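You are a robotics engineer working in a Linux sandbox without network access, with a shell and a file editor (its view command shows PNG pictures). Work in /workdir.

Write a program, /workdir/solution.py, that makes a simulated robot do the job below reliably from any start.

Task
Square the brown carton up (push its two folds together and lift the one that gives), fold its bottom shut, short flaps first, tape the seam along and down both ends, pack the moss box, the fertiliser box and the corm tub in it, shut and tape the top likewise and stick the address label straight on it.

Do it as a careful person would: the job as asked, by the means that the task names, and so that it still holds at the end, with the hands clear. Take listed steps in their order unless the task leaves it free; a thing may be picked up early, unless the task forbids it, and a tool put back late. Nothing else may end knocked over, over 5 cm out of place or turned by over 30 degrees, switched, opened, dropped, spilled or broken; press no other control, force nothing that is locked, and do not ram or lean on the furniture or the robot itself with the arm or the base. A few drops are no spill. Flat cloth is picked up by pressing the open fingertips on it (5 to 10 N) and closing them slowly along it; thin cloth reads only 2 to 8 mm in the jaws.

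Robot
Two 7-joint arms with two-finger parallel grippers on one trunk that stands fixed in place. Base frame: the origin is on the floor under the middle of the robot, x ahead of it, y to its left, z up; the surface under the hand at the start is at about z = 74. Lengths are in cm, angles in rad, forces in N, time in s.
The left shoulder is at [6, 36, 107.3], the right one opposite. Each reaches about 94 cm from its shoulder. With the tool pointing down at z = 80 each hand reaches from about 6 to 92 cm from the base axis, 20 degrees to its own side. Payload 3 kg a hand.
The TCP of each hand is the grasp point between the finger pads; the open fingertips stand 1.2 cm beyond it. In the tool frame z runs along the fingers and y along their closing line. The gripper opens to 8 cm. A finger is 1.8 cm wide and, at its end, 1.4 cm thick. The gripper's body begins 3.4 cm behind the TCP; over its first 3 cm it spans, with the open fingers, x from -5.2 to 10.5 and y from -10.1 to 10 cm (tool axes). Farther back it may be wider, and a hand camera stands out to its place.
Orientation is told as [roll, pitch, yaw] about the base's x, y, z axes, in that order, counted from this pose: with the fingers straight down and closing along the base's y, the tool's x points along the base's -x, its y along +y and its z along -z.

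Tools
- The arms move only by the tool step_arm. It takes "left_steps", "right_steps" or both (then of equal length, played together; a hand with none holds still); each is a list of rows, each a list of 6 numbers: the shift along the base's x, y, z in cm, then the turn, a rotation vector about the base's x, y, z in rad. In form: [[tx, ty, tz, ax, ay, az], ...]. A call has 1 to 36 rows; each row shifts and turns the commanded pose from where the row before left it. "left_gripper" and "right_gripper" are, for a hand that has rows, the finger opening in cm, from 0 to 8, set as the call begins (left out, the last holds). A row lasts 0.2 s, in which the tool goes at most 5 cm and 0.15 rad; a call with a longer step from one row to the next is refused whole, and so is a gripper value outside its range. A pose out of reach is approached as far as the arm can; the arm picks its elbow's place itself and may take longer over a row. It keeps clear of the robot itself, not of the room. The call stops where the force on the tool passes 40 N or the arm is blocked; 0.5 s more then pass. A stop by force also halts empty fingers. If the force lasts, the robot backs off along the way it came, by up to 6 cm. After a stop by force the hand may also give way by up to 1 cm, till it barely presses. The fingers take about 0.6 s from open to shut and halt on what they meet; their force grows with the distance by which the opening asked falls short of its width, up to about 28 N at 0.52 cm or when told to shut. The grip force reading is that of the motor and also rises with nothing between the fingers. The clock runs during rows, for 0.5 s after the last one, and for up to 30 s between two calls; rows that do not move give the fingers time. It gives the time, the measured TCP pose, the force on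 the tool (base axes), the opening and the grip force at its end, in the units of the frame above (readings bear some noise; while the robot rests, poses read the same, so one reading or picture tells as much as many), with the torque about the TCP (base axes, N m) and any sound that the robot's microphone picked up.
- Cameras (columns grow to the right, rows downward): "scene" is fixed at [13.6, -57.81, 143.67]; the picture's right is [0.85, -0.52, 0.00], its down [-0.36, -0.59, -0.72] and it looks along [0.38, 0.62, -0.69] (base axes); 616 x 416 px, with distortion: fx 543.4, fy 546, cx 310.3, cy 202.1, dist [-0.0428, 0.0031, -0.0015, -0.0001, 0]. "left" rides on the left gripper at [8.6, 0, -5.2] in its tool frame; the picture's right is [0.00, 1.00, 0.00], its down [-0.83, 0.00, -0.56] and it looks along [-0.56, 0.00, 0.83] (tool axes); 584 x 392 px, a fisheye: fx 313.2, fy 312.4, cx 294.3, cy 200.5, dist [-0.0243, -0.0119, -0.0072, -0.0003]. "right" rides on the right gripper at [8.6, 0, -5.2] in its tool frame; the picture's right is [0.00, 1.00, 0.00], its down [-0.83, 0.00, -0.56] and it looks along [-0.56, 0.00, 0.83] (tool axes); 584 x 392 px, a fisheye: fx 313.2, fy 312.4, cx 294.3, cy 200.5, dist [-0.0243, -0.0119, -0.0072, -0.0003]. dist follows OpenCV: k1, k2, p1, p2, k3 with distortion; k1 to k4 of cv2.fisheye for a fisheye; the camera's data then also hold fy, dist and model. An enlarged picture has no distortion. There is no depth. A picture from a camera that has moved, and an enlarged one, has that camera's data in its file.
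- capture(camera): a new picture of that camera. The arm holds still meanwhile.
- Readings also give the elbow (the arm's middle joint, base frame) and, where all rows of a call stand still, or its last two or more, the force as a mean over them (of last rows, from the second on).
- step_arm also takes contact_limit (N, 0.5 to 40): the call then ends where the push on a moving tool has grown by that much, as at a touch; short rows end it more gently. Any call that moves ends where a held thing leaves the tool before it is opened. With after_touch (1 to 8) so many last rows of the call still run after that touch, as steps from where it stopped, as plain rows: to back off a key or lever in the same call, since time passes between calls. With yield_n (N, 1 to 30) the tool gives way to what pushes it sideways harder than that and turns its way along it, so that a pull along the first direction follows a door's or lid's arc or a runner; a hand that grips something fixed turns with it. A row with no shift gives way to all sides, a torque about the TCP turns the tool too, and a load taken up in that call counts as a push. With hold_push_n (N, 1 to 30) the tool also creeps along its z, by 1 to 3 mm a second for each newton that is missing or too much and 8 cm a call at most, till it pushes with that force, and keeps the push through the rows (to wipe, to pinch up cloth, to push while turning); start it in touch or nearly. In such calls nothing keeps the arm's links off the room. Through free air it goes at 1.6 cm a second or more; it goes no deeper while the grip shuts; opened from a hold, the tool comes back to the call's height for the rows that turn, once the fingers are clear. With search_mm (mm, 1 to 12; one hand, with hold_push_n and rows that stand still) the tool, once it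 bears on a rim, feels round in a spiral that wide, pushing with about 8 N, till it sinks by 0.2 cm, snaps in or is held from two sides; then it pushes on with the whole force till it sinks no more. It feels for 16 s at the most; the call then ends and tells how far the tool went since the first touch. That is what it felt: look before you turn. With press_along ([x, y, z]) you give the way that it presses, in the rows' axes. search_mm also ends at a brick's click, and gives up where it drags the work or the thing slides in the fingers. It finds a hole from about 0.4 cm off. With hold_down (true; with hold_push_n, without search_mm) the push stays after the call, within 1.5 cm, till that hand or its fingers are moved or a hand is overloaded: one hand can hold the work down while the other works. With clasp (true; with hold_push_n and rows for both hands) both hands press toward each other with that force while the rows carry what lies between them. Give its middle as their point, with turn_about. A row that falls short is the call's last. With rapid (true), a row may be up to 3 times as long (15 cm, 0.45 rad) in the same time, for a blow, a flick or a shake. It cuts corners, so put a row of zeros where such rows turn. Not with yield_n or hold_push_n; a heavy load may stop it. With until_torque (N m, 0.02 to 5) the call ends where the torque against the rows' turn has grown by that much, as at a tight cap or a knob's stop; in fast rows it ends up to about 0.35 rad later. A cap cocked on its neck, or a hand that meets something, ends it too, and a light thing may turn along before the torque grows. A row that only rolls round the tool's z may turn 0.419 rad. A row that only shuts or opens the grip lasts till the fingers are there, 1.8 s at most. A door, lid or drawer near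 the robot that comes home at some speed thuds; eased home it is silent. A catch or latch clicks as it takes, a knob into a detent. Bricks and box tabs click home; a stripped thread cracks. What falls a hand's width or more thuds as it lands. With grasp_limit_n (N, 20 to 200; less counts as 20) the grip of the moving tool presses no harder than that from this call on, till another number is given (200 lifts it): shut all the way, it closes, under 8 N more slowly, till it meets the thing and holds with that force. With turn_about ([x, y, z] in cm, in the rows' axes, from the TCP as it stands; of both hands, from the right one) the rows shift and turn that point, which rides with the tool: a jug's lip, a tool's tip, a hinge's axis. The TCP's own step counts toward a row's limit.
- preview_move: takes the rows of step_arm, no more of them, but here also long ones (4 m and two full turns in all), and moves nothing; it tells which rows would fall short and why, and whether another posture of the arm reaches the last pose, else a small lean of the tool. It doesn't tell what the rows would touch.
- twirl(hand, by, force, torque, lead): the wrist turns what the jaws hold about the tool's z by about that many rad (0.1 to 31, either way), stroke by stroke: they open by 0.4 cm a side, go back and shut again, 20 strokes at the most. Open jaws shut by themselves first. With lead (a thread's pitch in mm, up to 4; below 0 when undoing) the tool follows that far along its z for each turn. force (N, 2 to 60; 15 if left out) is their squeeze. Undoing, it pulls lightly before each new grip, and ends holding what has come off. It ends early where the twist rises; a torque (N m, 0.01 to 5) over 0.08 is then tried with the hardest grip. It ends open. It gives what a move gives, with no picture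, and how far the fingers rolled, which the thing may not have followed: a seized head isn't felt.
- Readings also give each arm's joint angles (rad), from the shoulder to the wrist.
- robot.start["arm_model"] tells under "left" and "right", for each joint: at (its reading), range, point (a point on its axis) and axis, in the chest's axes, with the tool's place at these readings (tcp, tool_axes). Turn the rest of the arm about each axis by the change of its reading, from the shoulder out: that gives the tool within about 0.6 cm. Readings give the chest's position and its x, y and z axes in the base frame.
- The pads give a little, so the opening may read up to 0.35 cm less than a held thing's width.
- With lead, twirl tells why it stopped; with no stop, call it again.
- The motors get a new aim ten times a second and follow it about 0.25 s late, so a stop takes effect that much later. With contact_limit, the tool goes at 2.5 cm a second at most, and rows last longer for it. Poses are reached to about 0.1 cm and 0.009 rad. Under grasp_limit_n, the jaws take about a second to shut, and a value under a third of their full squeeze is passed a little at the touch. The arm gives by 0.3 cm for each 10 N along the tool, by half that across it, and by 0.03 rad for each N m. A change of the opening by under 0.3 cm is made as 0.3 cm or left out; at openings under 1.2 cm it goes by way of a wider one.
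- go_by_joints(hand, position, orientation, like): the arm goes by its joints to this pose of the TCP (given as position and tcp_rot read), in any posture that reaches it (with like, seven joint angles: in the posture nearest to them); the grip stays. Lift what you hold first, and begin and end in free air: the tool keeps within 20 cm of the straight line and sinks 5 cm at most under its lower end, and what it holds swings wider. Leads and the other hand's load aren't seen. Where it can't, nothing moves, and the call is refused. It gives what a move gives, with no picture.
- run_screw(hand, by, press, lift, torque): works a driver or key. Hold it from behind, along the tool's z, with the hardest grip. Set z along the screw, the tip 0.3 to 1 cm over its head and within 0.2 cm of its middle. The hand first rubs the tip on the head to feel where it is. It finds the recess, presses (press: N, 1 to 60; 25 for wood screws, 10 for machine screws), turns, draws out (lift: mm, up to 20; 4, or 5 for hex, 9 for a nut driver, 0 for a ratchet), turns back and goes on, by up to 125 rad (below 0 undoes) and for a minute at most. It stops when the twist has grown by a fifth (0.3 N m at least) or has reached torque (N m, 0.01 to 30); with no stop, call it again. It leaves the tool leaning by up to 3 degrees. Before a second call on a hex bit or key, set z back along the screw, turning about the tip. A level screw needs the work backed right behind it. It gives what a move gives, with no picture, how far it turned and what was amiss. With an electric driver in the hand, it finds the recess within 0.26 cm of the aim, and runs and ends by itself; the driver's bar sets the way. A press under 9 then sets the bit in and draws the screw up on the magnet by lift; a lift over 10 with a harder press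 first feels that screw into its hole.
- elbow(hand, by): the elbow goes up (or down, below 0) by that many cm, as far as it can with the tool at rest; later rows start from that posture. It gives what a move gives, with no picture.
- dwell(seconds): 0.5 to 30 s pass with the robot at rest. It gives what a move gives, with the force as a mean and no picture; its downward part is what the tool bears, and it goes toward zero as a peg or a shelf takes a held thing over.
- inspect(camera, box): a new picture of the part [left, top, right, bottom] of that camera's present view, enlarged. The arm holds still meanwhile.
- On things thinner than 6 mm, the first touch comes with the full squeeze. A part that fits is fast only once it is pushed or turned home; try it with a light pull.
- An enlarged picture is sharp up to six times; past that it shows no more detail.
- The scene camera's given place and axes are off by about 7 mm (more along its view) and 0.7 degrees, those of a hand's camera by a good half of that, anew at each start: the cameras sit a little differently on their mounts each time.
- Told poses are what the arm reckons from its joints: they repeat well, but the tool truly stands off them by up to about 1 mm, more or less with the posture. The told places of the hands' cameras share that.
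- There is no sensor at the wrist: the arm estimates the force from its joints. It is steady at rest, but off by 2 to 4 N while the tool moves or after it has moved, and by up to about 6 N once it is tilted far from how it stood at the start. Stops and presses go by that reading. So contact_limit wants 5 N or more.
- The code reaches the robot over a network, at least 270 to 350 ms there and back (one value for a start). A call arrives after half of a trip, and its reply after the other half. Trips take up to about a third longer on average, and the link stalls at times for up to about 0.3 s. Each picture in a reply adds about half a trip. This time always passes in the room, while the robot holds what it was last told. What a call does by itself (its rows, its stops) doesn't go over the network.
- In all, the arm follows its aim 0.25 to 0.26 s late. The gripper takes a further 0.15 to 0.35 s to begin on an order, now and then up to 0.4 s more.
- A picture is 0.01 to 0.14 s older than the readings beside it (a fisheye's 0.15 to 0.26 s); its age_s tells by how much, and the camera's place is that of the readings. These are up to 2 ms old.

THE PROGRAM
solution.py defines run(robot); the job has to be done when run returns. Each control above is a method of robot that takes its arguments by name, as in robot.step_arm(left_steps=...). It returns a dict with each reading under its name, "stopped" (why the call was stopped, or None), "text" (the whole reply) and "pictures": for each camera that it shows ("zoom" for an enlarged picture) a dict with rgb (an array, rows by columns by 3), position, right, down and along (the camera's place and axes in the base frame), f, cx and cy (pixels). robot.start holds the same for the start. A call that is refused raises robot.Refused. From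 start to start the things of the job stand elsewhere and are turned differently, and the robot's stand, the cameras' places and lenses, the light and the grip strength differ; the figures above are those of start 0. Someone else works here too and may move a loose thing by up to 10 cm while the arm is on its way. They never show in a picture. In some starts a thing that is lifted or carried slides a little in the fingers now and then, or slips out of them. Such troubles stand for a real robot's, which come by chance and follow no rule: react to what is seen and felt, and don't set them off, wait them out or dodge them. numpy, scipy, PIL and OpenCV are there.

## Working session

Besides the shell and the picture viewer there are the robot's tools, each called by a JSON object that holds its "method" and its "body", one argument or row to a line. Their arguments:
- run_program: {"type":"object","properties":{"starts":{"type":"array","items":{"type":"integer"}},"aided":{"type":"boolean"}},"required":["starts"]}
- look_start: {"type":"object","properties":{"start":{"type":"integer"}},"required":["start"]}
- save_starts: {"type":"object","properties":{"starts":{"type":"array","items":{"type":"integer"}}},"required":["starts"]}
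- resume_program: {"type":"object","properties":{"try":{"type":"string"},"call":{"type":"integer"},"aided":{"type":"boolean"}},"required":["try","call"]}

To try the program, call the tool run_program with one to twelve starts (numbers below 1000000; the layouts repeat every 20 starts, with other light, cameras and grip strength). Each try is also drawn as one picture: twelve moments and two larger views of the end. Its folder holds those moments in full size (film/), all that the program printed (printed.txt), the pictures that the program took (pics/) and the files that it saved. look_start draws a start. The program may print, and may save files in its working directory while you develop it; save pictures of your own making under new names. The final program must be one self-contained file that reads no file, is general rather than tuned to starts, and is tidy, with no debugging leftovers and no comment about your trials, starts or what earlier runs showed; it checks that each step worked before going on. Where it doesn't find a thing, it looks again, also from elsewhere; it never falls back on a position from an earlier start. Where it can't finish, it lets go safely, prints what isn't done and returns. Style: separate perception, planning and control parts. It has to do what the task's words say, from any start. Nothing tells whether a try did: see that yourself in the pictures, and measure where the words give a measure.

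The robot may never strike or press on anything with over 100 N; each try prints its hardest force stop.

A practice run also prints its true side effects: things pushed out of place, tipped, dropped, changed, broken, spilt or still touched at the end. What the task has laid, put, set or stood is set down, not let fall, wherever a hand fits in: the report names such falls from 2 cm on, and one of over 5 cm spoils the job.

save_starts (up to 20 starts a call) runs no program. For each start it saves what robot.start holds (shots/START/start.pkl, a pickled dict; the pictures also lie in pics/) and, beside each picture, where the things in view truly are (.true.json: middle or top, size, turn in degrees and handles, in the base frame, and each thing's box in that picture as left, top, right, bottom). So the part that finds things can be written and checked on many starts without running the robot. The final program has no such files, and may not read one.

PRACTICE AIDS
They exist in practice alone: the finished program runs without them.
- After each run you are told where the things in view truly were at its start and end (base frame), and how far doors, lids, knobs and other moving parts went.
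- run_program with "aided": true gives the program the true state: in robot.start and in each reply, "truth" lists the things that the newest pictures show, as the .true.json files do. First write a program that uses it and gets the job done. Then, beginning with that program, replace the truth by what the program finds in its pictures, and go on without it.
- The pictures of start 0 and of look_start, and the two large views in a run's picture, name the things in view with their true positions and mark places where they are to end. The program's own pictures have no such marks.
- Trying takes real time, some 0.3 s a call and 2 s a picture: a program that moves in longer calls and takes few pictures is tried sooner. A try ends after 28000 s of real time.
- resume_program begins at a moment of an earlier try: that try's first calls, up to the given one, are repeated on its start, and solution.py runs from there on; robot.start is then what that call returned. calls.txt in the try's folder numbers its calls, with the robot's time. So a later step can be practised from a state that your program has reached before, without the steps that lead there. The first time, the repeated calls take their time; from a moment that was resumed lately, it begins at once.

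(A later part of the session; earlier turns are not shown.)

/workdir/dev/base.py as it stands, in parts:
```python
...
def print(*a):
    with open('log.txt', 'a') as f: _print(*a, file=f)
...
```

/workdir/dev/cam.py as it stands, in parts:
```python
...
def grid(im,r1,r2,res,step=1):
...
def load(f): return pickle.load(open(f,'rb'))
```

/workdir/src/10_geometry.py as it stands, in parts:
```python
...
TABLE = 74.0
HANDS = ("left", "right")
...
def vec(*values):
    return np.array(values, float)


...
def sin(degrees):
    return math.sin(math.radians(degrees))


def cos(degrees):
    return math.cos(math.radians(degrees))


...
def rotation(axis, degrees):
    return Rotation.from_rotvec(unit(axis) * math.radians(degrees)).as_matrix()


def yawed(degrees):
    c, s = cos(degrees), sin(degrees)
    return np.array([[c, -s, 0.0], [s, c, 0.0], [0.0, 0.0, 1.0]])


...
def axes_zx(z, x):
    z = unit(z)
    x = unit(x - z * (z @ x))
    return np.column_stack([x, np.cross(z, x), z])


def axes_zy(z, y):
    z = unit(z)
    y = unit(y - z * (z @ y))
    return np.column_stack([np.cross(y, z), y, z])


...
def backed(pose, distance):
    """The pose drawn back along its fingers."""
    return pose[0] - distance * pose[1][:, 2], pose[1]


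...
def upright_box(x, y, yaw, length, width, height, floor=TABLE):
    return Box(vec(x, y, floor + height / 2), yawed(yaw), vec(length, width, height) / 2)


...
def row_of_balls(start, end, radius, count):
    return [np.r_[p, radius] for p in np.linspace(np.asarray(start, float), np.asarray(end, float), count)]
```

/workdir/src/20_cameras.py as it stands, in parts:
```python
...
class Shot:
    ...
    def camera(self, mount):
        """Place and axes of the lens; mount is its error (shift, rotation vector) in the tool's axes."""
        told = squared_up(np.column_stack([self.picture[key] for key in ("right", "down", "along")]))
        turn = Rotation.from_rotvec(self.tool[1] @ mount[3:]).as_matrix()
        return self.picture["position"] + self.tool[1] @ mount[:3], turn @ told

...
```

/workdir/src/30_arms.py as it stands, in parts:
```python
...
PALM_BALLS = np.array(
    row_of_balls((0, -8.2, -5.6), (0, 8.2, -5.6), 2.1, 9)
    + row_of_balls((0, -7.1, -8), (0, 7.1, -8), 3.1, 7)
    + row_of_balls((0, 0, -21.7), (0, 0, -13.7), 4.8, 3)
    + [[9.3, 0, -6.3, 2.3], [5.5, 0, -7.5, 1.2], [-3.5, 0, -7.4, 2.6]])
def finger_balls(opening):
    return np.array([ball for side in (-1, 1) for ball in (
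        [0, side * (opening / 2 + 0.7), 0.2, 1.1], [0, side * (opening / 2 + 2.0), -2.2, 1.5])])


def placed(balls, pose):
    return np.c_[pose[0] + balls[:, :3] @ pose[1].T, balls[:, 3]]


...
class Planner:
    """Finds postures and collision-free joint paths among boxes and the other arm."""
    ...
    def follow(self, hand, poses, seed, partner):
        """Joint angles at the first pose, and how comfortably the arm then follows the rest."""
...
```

View /tmp/a.png

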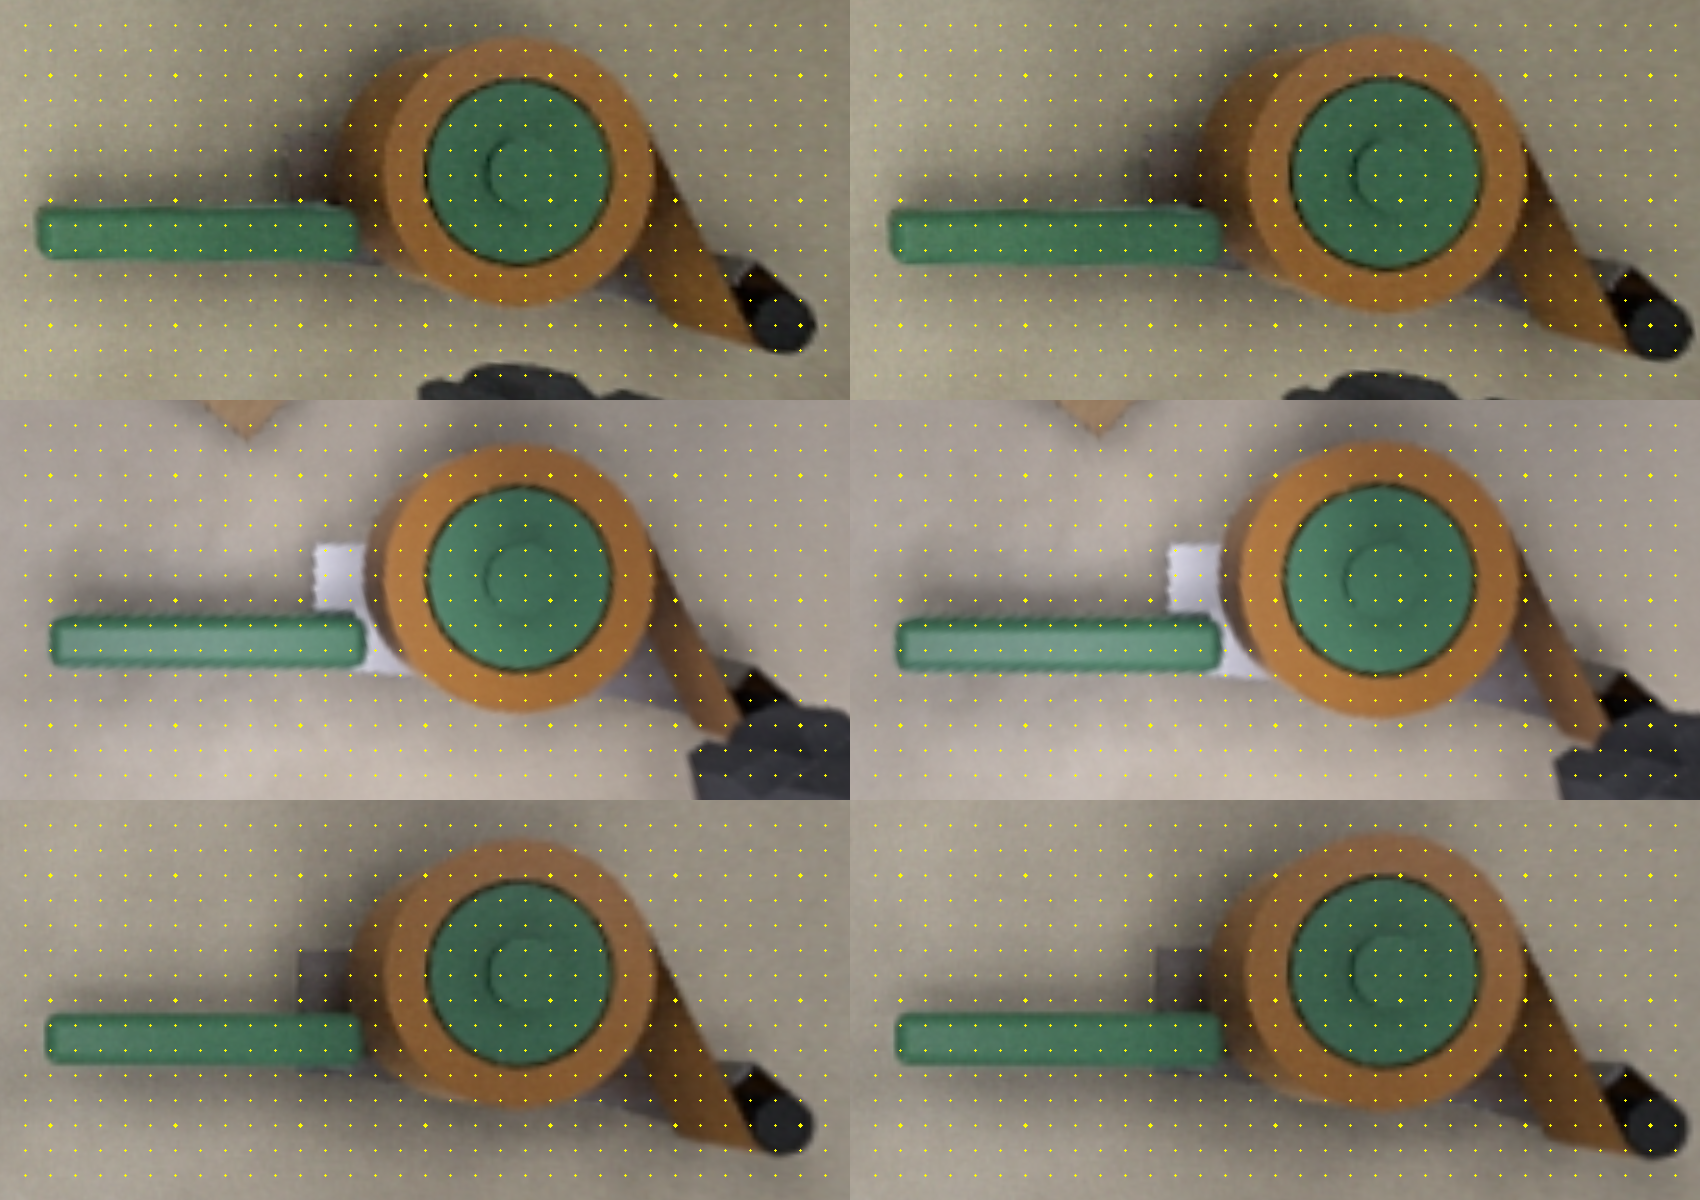

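```bash
cd /workdir; python3 - <<'E'
s=open('src/22_things.py').read()
s=s.replace("self.at(-9.25, -1.75, 0)[:2], self.yaw, 12.2,","self.at(-8.7, -1.72, 0)[:2], self.yaw, 12.4,")
s=s.replace("disc(self.at(3.2, 0.75, 79.4), 3.75)","disc(self.at(*self.HUB, 79.4), 3.65)")
s=s.replace('''its first axis from the handle to the nose."""
''','''its first axis from the handle to the nose."""
    HUB = (3.72, 0.92)
''')
s=s.replace('''[(-9.2, -1.8, 12.4, 2.4, 4.7), (3.2, 0.75, 11.0, 7.0, 5.8), (3.2, 0.75, 7.0, 11.0, 5.8),
                 (3.2, 0.75, 9.2, 9.2, 5.8), (11.0, -4.0, 9.0, 4.6, 5.6)]''','''[(-8.7, -1.7, 12.8, 2.2, 4.5), (*self.HUB, 10.8, 4.6, 5.6), (*self.HUB, 4.6, 10.8, 5.6),
                 (*self.HUB, 8.4, 8.4, 5.8), (11.5, -4.0, 8.2, 4.4, 5.5)]''')
s=s.replace("near.at(3.2, 0.75, 0)","near.at(*Gun.HUB, 0)").replace("Gun(x, y, yaw).at(-3.2, -0.75, 0)[:2]","Gun(x, y, yaw).at(*-vec(*Gun.HUB), 0)[:2]")
a=s.index("    offset = grid - gun.at"); b=s.index("    return Bench(outline, [leaflet")
s=s[:a]+'''    gun_side = min(box.corners()[:, 1].min() for box in gun.boxes())
    strip = (np.abs(grid[..., 0] - gun.x + 6) < 12) & (grid[..., 1] < min(gun_side - 1, gun.y - 11))
    taken = np.sort(grid[strip & (votes == 0) & (Bench(outline, []).inside(grid) > 2)][:, 1])
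    edge = max(taken[-10] if len(taken) > 10 else -99, gun.y - 15)
    return Bench(outline, [leaflet, upright_box(gun.x, edge - 30, 0, 120, 60, 19)])


'''
open('src/22_things.py','w').write(s)
E
cat > src/32_strokes.py <<'E'
# ======================================================================================
# Planning: the strokes of the job
# ======================================================================================

# Joint angles that suit each kind of stroke; the planner starts its search from them.
POSTURE = {
    "overhead": (0.0, 0.0, 0.0, 2.2, 0.0, 1.0, 0.0),
    "flat left": (0.5, 0.2, 0.2, 2.1, 0.0, 1.2, -0.9),
    "flat right": (0.1, 0.0, 0.0, 2.3, 0.0, 1.0, -1.5),
    "end left": (0.3, 0.4, 0.3, 2.2, 1.6, 0.7, 0.7),
    "end right": (0.3, 0.5, -0.6, 2.3, 1.3, 1.4, 0.4),
    "near side": (1.0, 0.1, 0.3, 2.4, -1.4, 1.0, -0.8),
    "far side": (0.2, 0.3, 0.0, 1.8, 0.0, 1.5, -3.0),
    "stand up": (1.1, 0.3, 0.3, 2.3, -1.6, 1.1, -0.5),
    "hold shut": (1.7, 1.3, -1.1, 1.5, 0.6, 1.1, 1.7),
    "tape": (-0.1, 0.7, 0.5, 1.2, 0.4, 2.4, 0.2),
    "clasp left": (0.3, 0.5, 0.3, 2.3, 2.2, 1.2, -0.9),
    "clasp right": (0.1, 0.5, -0.5, 2.4, 1.4, 1.8, -0.8),
    "spread left": (1.0, 0.1, 0.3, 2.4, -1.0, 1.0, 0.0),
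    "pack, camera left": (0.5, 0.4, 0.3, 1.8, -0.1, 1.3, -0.8),
    "pack, camera right": (0.8, 0.4, 0.1, 1.8, -0.1, 1.3, 1.8),
    "take label": (0.3, 0.4, 0.1, 2.3, -2.3, 0.5, -2.1),
    "lay label": (0.8, 0.5, 0.0, 2.0, 1.6, 0.6, -0.6),
    "press label": (0.3, 0.5, -0.6, 2.3, 1.3, 1.4, -2.7),
}
TIP, EDGE, CARD = 1.2, 0.85, 0.35


def leaning(point, inward, tilt, edge=0.0, camera_up=True):
    """Fingers tilted from the vertical towards inward, with their upper (+) or lower (-) tip edge at the point."""
    fingers, up = sin(tilt) * inward - cos(tilt) * Z, cos(tilt) * inward + sin(tilt) * Z
    return point - TIP * fingers - edge * up, axes_zx(fingers, up if camera_up else -up)


def inwards(thing):
    """The ways towards the middle for the left hand and the right hand."""
    return thing.along, -thing.along


def blend(first, second, part):
    start = first.values()[:3]
    x, y, yaw = start + part * (second.values()[:3] - start)
    return replace(first, x=x, y=y, yaw=yaw)


def drag_pair(flat, height):
    """Both hands' fingertips so far above the flat carton."""
    return [leaning(flat.at(along, 0, TABLE + top + height), -flat.along, 0) for along, top in ((-9, 0.9), (11, 1.1))]


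def fold_stop(flat, along, tilt=4.0, height=0.25):
    """The left fingertips against the left fold, which has moved on by along."""
    return leaning(flat.at(along - 16.5, 0, TABLE + 0.2 + height), flat.along, tilt, EDGE, camera_up=False)


def fold_lift(flat, along, height):
    """The right fingertips in the right fold, measured from where the left fold lay."""
    return leaning(flat.at(along - 16.5, 0, TABLE + 0.2 + height), -flat.along, 4, EDGE)


def opening_pairs(flat, span):
    """The left fold is pushed along the table while the right one is lifted, so that the walls rise."""
    stages = [(2, 1.4, 4, 0.25), (8, 1.4, 4, 0.25), (12, 1.4, 4, 0.25), (20, 1.1, 4, 0.25), (30, 0.8, 4, 0.35),
              (40, 0.7, 10, 0.7), (50, 0.5, 17, 0.9), (60, 0.3, 23, 1.05), (70, 0.2, 27, 1.15), (79, 0.1, 27, 1.15)]
    return [(fold_stop(flat, 12.9 - 13 * cos(angle) + squeeze / 2, tilt, height),
             fold_lift(flat, span - squeeze / 2, 0.45 + 13 * sin(angle))) for angle, squeeze, tilt, height in stages]


def wall_arc(flat, span, angle, press=0.0):
    """The right fingertips on the upper right fold as the walls swing to this angle."""
    return fold_lift(flat, span - 13 * cos(79) + 13 * cos(angle), 0.45 + 13 * sin(angle) - press)


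def squared(flat):
    return Carton(*flat.at(4.1, 0, 0)[:2], flat.yaw)


def stand_pose(lying, standing, part, lift=0.0):
    """The left hand on the near flap of the left wall, part of the way from lying to standing."""
    now, angle = blend(lying, standing, part), 90 * part
    foot = Carton.MIDDLE[standing.stance] - TABLE + 0.1
    middle = now.at(0, 0, TABLE + Carton.SHORT * cos(angle) + foot * sin(angle) + lift)
    turn = rotation(-now.along, angle)
    tool = rotation(-now.along, angle - 60) @ axes_zy(-Z, now.along)
    return middle + turn @ (-10.17 * now.along - 9.7 * now.side + 2 * Z), tool


def clasp_pair(standing, lying, part, half_width, lift=0.0):
    """Both hands on the short walls, part of the way from standing on the flaps to lying."""
    now, angle = blend(standing, lying, part), 90 * part
    middle = now.at(0, 0, TABLE + 11.05 * cos(angle) + Carton.SHORT * sin(angle) + lift)
    point = middle + rotation(-now.along, angle) @ (2.5 * Z - 4 * now.side)
    pair = []
    for inward in inwards(now):
        tool = rotation(-now.along, angle - 60) @ leaning(point, inward, 83)[1]
        pair.append((point - half_width * inward - tool @ vec(EDGE, 0, TIP), tool))
    return pair


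def flap_pose(hinge, inward, angle, radius, tilt, camera_up=True):
    """Fingertips that roll on a flap's outer face without sliding; their lower edge bears at the radius."""
    along, face = sin(angle) * inward + cos(angle) * Z, sin(angle) * Z - cos(angle) * inward
    if angle > 90 - tilt:
        return leaning(hinge + radius * along + CARD * face, inward, tilt, -EDGE, camera_up)
    if angle >= -tilt:
        return leaning(hinge + (radius + 2 * EDGE) * along + CARD * face, inward, tilt, EDGE, camera_up)
    rim = leaning(hinge + Carton.FLAP * along + CARD * face, inward, tilt, EDGE, camera_up)
    return backed(rim, radius + 2 * EDGE - Carton.FLAP)


def short_flap_pair(carton, angle, radius, tilt, limits=(180, 180)):
    return [flap_pose(carton.middle + 4.2 * Z - 10 * inward, inward, min(angle, limit), radius, tilt)
            for inward, limit in zip(inwards(carton), limits)]


def short_flap_holder(carton, height, back=3.0):
    """The open right hand with one finger over each short flap."""
    return leaning(carton.middle + (4.55 + height) * Z + back * carton.side, -carton.side, 18, -EDGE, camera_up=False)


def near_flap_pose(carton, angle, radius=3.9):
    tilt = np.interp(angle, [45, 94], [70, 64])
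    return flap_pose(carton.middle + 4.55 * Z - 6.5 * carton.side, carton.side, angle, radius, tilt)


def far_flap_pose(carton, angle):
    hinge = carton.middle + 4.55 * Z + 6.5 * carton.side - 3 * carton.along
    return flap_pose(hinge, -carton.side, angle, 3.3, np.interp(angle, [-57, 0], [5, 20]), camera_up=False)


def spread_pair(carton, angle, lift=0.0):
    """Both hands hooked inside the long flaps."""
    pair = []
    for inward in (carton.side, -carton.side):
        along, face = sin(angle) * inward + cos(angle) * Z, cos(angle) * inward - sin(angle) * Z
        point = carton.middle + (4.55 + lift) * Z - 6.5 * inward + 5 * along + 0.2 * face
        pair.append(leaning(point, inward, np.interp(angle, [-80, 0, 22], [0, 28, 30]), -EDGE, camera_up=False))
    return pair


def seam_point(carton, along, height, side=0.0):
    return carton.middle + (4.8 + height) * Z + along * carton.along + side * carton.side


def seam_holder(carton, height, tilt=52.0, side=0.0):
    """The open left hand with one finger on each long flap, aslant so that the gun can pass."""
    return leaning(seam_point(carton, 5, height, side), yawed(35) @ carton.side, tilt, -EDGE, camera_up=False)


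def end_holder(carton, height, along=-7.5):
    """The open left hand astride the laid tape."""
    return leaning(seam_point(carton, along, height), carton.along, 48, -EDGE)


# The gun is gripped next to its roll, with the hand tilted so that the handle rests against the camera.
GUN_GRIP, GUN_TILT = vec(-4.2, -1.72, 0.0), 17.0
GUN_AXES = np.column_stack([(-cos(GUN_TILT), 0, sin(GUN_TILT)), Y, (-sin(GUN_TILT), 0, -cos(GUN_TILT))])
ROLLER = GUN_AXES @ vec(18.35, -3.28, 0.0)
GUN_BALLS = placed(np.array(
    row_of_balls((-14, -1.7, 0), (-3, -1.7, 0), 1.6, 6) + row_of_balls((14.2, -5, -1.7), (14.2, -5, 1.7), 1.3, 3)
    + row_of_balls((-2, -2, -1.3), (12, -3.5, -1.3), 1.6, 7)
    + [np.r_[point, 2.9] for point in disc(vec(*Gun.HUB, 0), 3)[::3]]), (-GUN_AXES @ GUN_GRIP, GUN_AXES))

# The roller's way as (along, height over the top, the gun's lean): up the left wall, along the seam, down the right wall.
TAPE_START = [(-15, 7, 21), (-14, -3.6, 21), (-12.3, -3.6, 21)]
TAPE_UP = [(-10.38, -3.6, 21), (-10.38, 0, 21)]
TAPE_CORNER = [(-10.7, 0.5, 21), (-10.5, 0.95, 21), (-9.8, 0.95, 21), (-5.5, 0.95, 21)]
TAPE_ALONG = [(6, 0.95, 21)]
TAPE_DOWN = [(8, 1.0, 35), (9.5, 1.05, 50), (10.3, 1.05, 60), (11, 0.7, 66), (11.3, 0, 70), (11.2, -1, 70),
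             (11.15, -4.8, 70)]
TAPE_CUT = [(11.45, -4.8, lean) for lean in (55, 45, 38, 33, 29, 25)]
TAPE_AWAY = [(13, -4.8, 30), (16, -3, 25), (17, 6, 25)]


def gun_grip(gun, height=0.0):
    return gun.at(*GUN_GRIP[:2], 76.9 + height), yawed(gun.yaw) @ GUN_AXES.T


def tape_poses(carton, stations):
    poses = []
    for along, height, lean in stations:
        nose = -cos(lean) * Z - sin(lean) * carton.along
        roll = sin(lean) * Z - cos(lean) * carton.along
        tool = np.column_stack([nose, roll, np.cross(nose, roll)]) @ GUN_AXES.T
        poses.append((seam_point(carton, along, height) - tool @ ROLLER, tool))
    return poses


def pack_pose(carton, along, z):
    """The hand over the carton's long axis, its camera over the other half."""
    return carton.at(along, 0, z), axes_zx(-Z, -np.sign(along) * carton.along)


def label_grip(label):
    """The jaws, tilted to clear the table, round the end of the label that juts from the feeder."""
    fingers = cos(40) * label.along - sin(40) * Z
    return label.at(-1.43, 0, label.z + 0.4) - (1.35 + TIP) * fingers, axes_zx(fingers, -label.side)


def label_spot(carton):
    """Where the label is to lie: on the near half of the top, along the seam."""
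    x, y, z = seam_point(carton, 0, 0, -3.2)
    return Label(x, y, carton.yaw, z)


def label_lay(spot, height=0.0):
    """The held label slants down so that its free third lies on the spot."""
    fingers = cos(46) * spot.along - sin(46) * Z
    return spot.at(1.43, 0, spot.z + height) - 5.1 * fingers, axes_zx(fingers, -spot.side)


def label_press(spot, along, height, tilt=42.0):
    return leaning(spot.at(along, 0, spot.z + height), -spot.along, tilt, -EDGE, camera_up=False)


E
cat > src/34_layout.py <<'E'
# ======================================================================================
# Planning: where on the bench to work
# ======================================================================================

@dataclass
class Stroke:
    """Poses that one hand goes through, for trying a place out."""
    hand: str
    posture: str
    poses: list
    load: np.ndarray = field(default_factory=lambda: np.zeros((0, 4)))

    def balls(self):
        tool = np.vstack([PALM_BALLS, finger_balls(5.0), self.load])
        return np.vstack([placed(tool, pose) for pose in self.poses])


def paired(left, right, pairs):
    return [Stroke(hand, posture, [pair[k] for pair in pairs]) for k, (hand, posture) in enumerate(zip(HANDS, (left, right)))]


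def squaring_strokes(flat):
    """Groups of strokes; those of one group go on at the same time."""
    pairs, lying = opening_pairs(flat, 33.0), squared(flat)
    return [paired("flat left", "flat right", [(fold_stop(flat, -1), fold_lift(flat, 34, 0.9))] + pairs[4::2]),
            [Stroke("right", "flat right", [wall_arc(flat, 33.0, 135)])],
            [Stroke("left", "stand up", [backed(stand_pose(lying, lying, 0), back) for back in (5, 0)])]]


def closing_strokes(carton):
    tape = [tape_poses(carton, part) for part in (TAPE_START + TAPE_CORNER[-1:], TAPE_ALONG + TAPE_DOWN[1::2] + TAPE_DOWN[-1:])]
    return [paired("end left", "end right", [short_flap_pair(carton, *at) for at in ((-25, 3, 60), (120, 3, 46))]),
            [Stroke("left", "near side", [near_flap_pose(carton, angle) for angle in (-60, 0, 94)]),
             Stroke("right", "far side", [short_flap_holder(carton, 0)] + [far_flap_pose(carton, a) for a in (-57, 97)])],
            [Stroke("left", "hold shut", [seam_holder(carton, 0, tilt) for tilt in (52, 32, 12)]),
             Stroke("right", "tape", tape[0], GUN_BALLS)],
            [Stroke("left", "end left", [end_holder(carton, 0)]), Stroke("right", "tape", tape[1], GUN_BALLS)]]


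def turning_strokes(carton):
    lying, upright = replace(carton, stance="lying"), replace(carton, stance="upright")
    pairs = [clasp_pair(carton, lying, part, width, 0.3) for part, width in ((0, 13), (0, 10), (0.5, 10), (1, 10), (1, 13))]
    return [paired("clasp left", "clasp right", pairs),
            [Stroke("left", "stand up", [backed(stand_pose(lying, upright, 0), 5)]
                    + [stand_pose(lying, upright, part, 2) for part in (0.5, 1)])]]


def filling_strokes(carton):
    spot = label_spot(carton)
    return [paired("spread left", "far side", [spread_pair(carton, angle) for angle in (22, -40, -100)]),
            [Stroke("left", "pack, camera left", [pack_pose(carton, 4, z) for z in (100, 80)])],
            [Stroke("left", "pack, camera right", [pack_pose(carton, -4, z) for z in (100, 80)])],
            [Stroke("left", "lay label", [label_lay(spot)]), Stroke("right", "press label", [label_press(spot, 2.9, 0)])]]


def bottom_strokes(place):
    carton = Carton(place.x, place.y, place.yaw, "on flaps")
    return closing_strokes(carton) + turning_strokes(carton)


def top_strokes(place):
    carton = Carton(place.x, place.y, place.yaw, "upright")
    return filling_strokes(carton) + closing_strokes(carton)


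def gun_taking(place, gun, stance):
    holder = seam_holder(Carton(place.x, place.y, place.yaw, stance), 0, 12)
    return [Stroke("left", "hold shut", [holder]), Stroke("right", "overhead", [gun_grip(gun, h) for h in (0, 20)])]


def reach_merit(planner, groups):
    """The least comfort of the arms over the groups of strokes."""
    least, loads = 9.0, dict(planner.load)
    for group in groups:
        partner = None
        for stroke in group:
            planner.load[stroke.hand] = stroke.load
            q, merit = planner.follow(stroke.hand, stroke.poses, vec(*POSTURE[stroke.posture]), partner)
            least = min(least, merit)
            partner = None if q is None else planner.balls(stroke.hand, q)
    planner.load = loads
    return least


def at_places(balls, places):
    """Balls given in a thing's own axes, for each place (x, y, yaw)."""
    c, s = np.cos(np.radians(places[:, 2:])), np.sin(np.radians(places[:, 2:]))
    x, y, z, radius = balls.T
    return np.stack(np.broadcast_arrays(places[:, :1] + c * x - s * y, places[:, 1:2] + s * x + c * y, z, radius), -1)


def rim_balls(length, width, z):
    corners = np.array([[-length, -width], [length, -width], [length, width], [-length, width]]) / 2
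    return np.array([ball for a, b in zip(corners, np.roll(corners, 1, axis=0))
                     for ball in row_of_balls((*a, z), (*b, z), 0.3, 12)])


E
cat > /tmp/t.py <<'E'
exec(open('/tmp/lib.py').read())
pl=Planner(pickle.load(open('/workdir/shots/16/start.pkl','rb')))
def detail(groups):
    out=[]
    for group in groups:
        partner=None
        for st in group:
            pl.load[st.hand]=st.load; q,m=pl.follow(st.hand,st.poses,vec(*POSTURE[st.posture]),partner); partner=None if q is None else pl.balls(st.hand,q)
            out.append((st.posture,m,q))
    return out
P=Thing(50,-18.5,-94)
for g in (squaring_strokes(FlatCarton(48,-14,-90)),bottom_strokes(P),top_strokes(P),[gun_taking(P,Gun(51.8,-42.9,2),'upright')]):
    t0=time.time(); d=detail(g); print(round(time.time()-t0,2)); [print('   %-20s %.1f'%(n,m),None if q is None else np.round(q,1)) for n,m,q in d]
E
python3 /tmp/t.py
```

```text
0.02
   flat left            6.0 [ 0.5  0.6  0.1  2.3 -0.1  0.3 -0.9]
   flat right           -99.0 None
   flat right           0.7 [-1.2  1.2  1.4  2.5 -1.4  1.1 -3.5]
   stand up             7.1 [ 1.   0.4  0.2  2.4 -1.7  1.  -0.5]
0.04
   end left             9.0 [0.3 0.3 0.3 2.2 1.6 0.8 0.8]
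   end right            5.1 [ 0.4  0.1 -0.7  2.5  1.2  1.3  0.6]
   near side            7.8 [ 1.   0.4  0.3  2.1 -1.7  1.2 -0.7]
   far side             8.8 [ 0.3  0.2  0.   2.2  0.1  1.  -2.8]
   hold shut            4.0 [ 1.8  1.3 -1.2  1.3  0.2  1.1  1.6]
   tape                 2.5 [-0.   0.7  0.5  1.2  0.6  2.3  0.5]
   end left             9.0 [0.5 0.4 0.3 2.  1.3 0.5 1. ]
   tape                 0.6 [-0.3  0.5  0.4  1.5  0.3  2.4  0.1]
   clasp left           6.5 [ 0.3  0.5  0.2  2.3  2.   1.3 -0.8]
   clasp right          5.4 [ 0.1  0.5 -0.5  2.5  1.4  1.8 -0.9]
   stand up             -99.0 None
0.04
   spread left          4.8 [ 1.   0.5 -0.1  1.9 -0.8  0.5  1.6]
   far side             -2.2 [ 0.2  0.4  0.   1.9  0.2  1.3 -2.9]
   pack, camera left    8.5 [ 0.7  0.7  0.3  1.3 -0.2  1.2 -0.6]
   pack, camera right   2.5 [ 1.8  1.1 -1.5  1.6  1.1  1.5  1.8]
   lay label            8.8 [ 0.9  0.5 -0.   2.   1.5  0.5 -0.5]
   press label          -1.4 [ 0.7  0.2 -0.5  2.6  1.4  0.8 -2.5]
   end left             9.0 [0.3 0.5 0.3 2.1 1.6 0.8 0.6]
   end right            5.7 [ 0.4  0.3 -0.6  2.4  1.3  1.3  0.4]
   near side            7.7 [ 1.1  0.6  0.2  2.1 -1.8  1.2 -0.6]
   far side             8.6 [ 0.3  0.4  0.   2.2  0.1  0.9 -2.8]
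   hold shut            2.9 [ 1.8  1.4 -1.1  1.3  0.3  1.   1.6]
   tape                 2.5 [0.  0.7 0.5 1.3 0.5 2.2 0.4]
   end left             9.0 [0.5 0.6 0.3 2.  1.5 0.5 0.9]
   tape                 0.6 [-0.3  0.6  0.4  1.6  0.2  2.2  0. ]
0.0
   hold shut            7.4 [ 1.5  1.  -0.7  1.4  0.5  1.   1.3]
   overhead             1.2 [-0.5  0.4  0.3  2.7  0.1 -0.3 -0.4]
```

```bash
cd /workdir; ls; wc -l src/*.py dev/*.py; cat src/10_geometry.py
```

```text
dev
last
lg
mk
mkr
pics
pv
runs
shots
solution.py
src
start0
   139 src/10_geometry.py
   182 src/20_cameras.py
   360 src/22_things.py
   214 src/30_arms.py
   215 src/32_strokes.py
    97 src/34_layout.py
   127 src/40_hands.py
   117 dev/base.py
    32 dev/body.py
    50 dev/cam.py
    23 dev/e1.py
    24 dev/e2.py
    27 dev/e3.py
    30 dev/e4.py
    82 dev/g.py
    47 dev/kin.py
    57 dev/off.py
   227 dev/p1.py
    84 dev/plan.py
    15 dev/r1.py
    36 dev/r2.py
    43 dev/s1.py
    57 dev/s2.py
     1 dev/start16.py
    18 dev/t1.py
    14 dev/tile.py
  2318 total
"""Make up a carton, pack it, tape it shut and label it with a two-armed robot.

The file has four parts: geometry, perception, planning and control.
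Lengths are in cm and angles in degrees unless a name says otherwise.
A pose is a pair (position, rotation matrix) in the base frame.
"""
import math
from dataclasses import dataclass, field, replace

import cv2
import numpy as np
from scipy.optimize import least_squares
from scipy.spatial.transform import Rotation

# ======================================================================================
# Geometry
# ======================================================================================

X, Y, Z = np.eye(3)
TABLE = 74.0
HANDS = ("left", "right")
TOOL_DOWN = np.diag([-1.0, 1.0, -1.0])
LENS = np.array([8.6, 0.0, -5.2])
LENS_AXES = np.array([[0.0, -0.8272, -0.562], [1.0, 0.0, 0.0], [0.0, -0.562, 0.8272]])


class Trouble(Exception):
    """A step could not be done as planned."""


def vec(*values):
    return np.array(values, float)


def unit(v):
    return np.asarray(v, float) / np.linalg.norm(v)


def sin(degrees):
    return math.sin(math.radians(degrees))


def cos(degrees):
    return math.cos(math.radians(degrees))


def wrap(degrees, period=360.0):
    return (degrees + period / 2) % period - period / 2


def heading(degrees):
    return vec(cos(degrees), sin(degrees), 0.0)


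def across(direction):
    """The level direction a quarter turn to the left of the given one."""
    return vec(-direction[1], direction[0], 0.0)


def rotation(axis, degrees):
    return Rotation.from_rotvec(unit(axis) * math.radians(degrees)).as_matrix()


def yawed(degrees):
    c, s = cos(degrees), sin(degrees)
    return np.array([[c, -s, 0.0], [s, c, 0.0], [0.0, 0.0, 1.0]])


def turn_between(first, second):
    """Rotation vector (rad) that takes the first orientation to the second."""
    return Rotation.from_matrix(second @ first.T).as_rotvec()


def squared_up(matrix):
    u, _, vt = np.linalg.svd(matrix)
    return u @ vt


def axes_zx(z, x):
    z = unit(z)
    x = unit(x - z * (z @ x))
    return np.column_stack([x, np.cross(z, x), z])


def axes_zy(z, y):
    z = unit(z)
    y = unit(y - z * (z @ y))
    return np.column_stack([np.cross(y, z), y, z])


def shifted(pose, by):
    return pose[0] + by, pose[1]


def backed(pose, distance):
    """The pose drawn back along its fingers."""
    return pose[0] - distance * pose[1][:, 2], pose[1]


def other(hand):
    return "right" if hand == "left" else "left"


CORNERS = np.array([[i, j, k] for i in (-1, 1) for j in (-1, 1) for k in (-1, 1)], float)


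@dataclass
class Box:
    centre: np.ndarray
    axes: np.ndarray
    half: np.ndarray

    def corners(self):
        return self.centre + (CORNERS * self.half) @ self.axes.T


def upright_box(x, y, yaw, length, width, height, floor=TABLE):
    return Box(vec(x, y, floor + height / 2), yawed(yaw), vec(length, width, height) / 2)


def gap_to_boxes(balls, boxes):
    """Least distance from balls (..., n, 4) to any of the boxes, for each set of n balls."""
    least = np.full(balls.shape[:-2], 99.0)
    for box in boxes:
        over = np.abs((balls[..., :3] - box.centre) @ box.axes) - box.half
        distance = np.linalg.norm(np.maximum(over, 0), axis=-1) + np.minimum(over.max(axis=-1), 0)
        least = np.minimum(least, (distance - balls[..., 3]).min(axis=-1))
    return least


def gap_between(first, second):
    distance = np.linalg.norm(first[:, None, :3] - second[None, :, :3], axis=2)
    return float((distance - first[:, None, 3] - second[None, :, 3]).min())


def row_of_balls(start, end, radius, count):
    return [np.r_[p, radius] for p in np.linspace(np.asarray(start, float), np.asarray(end, float), count)]
```

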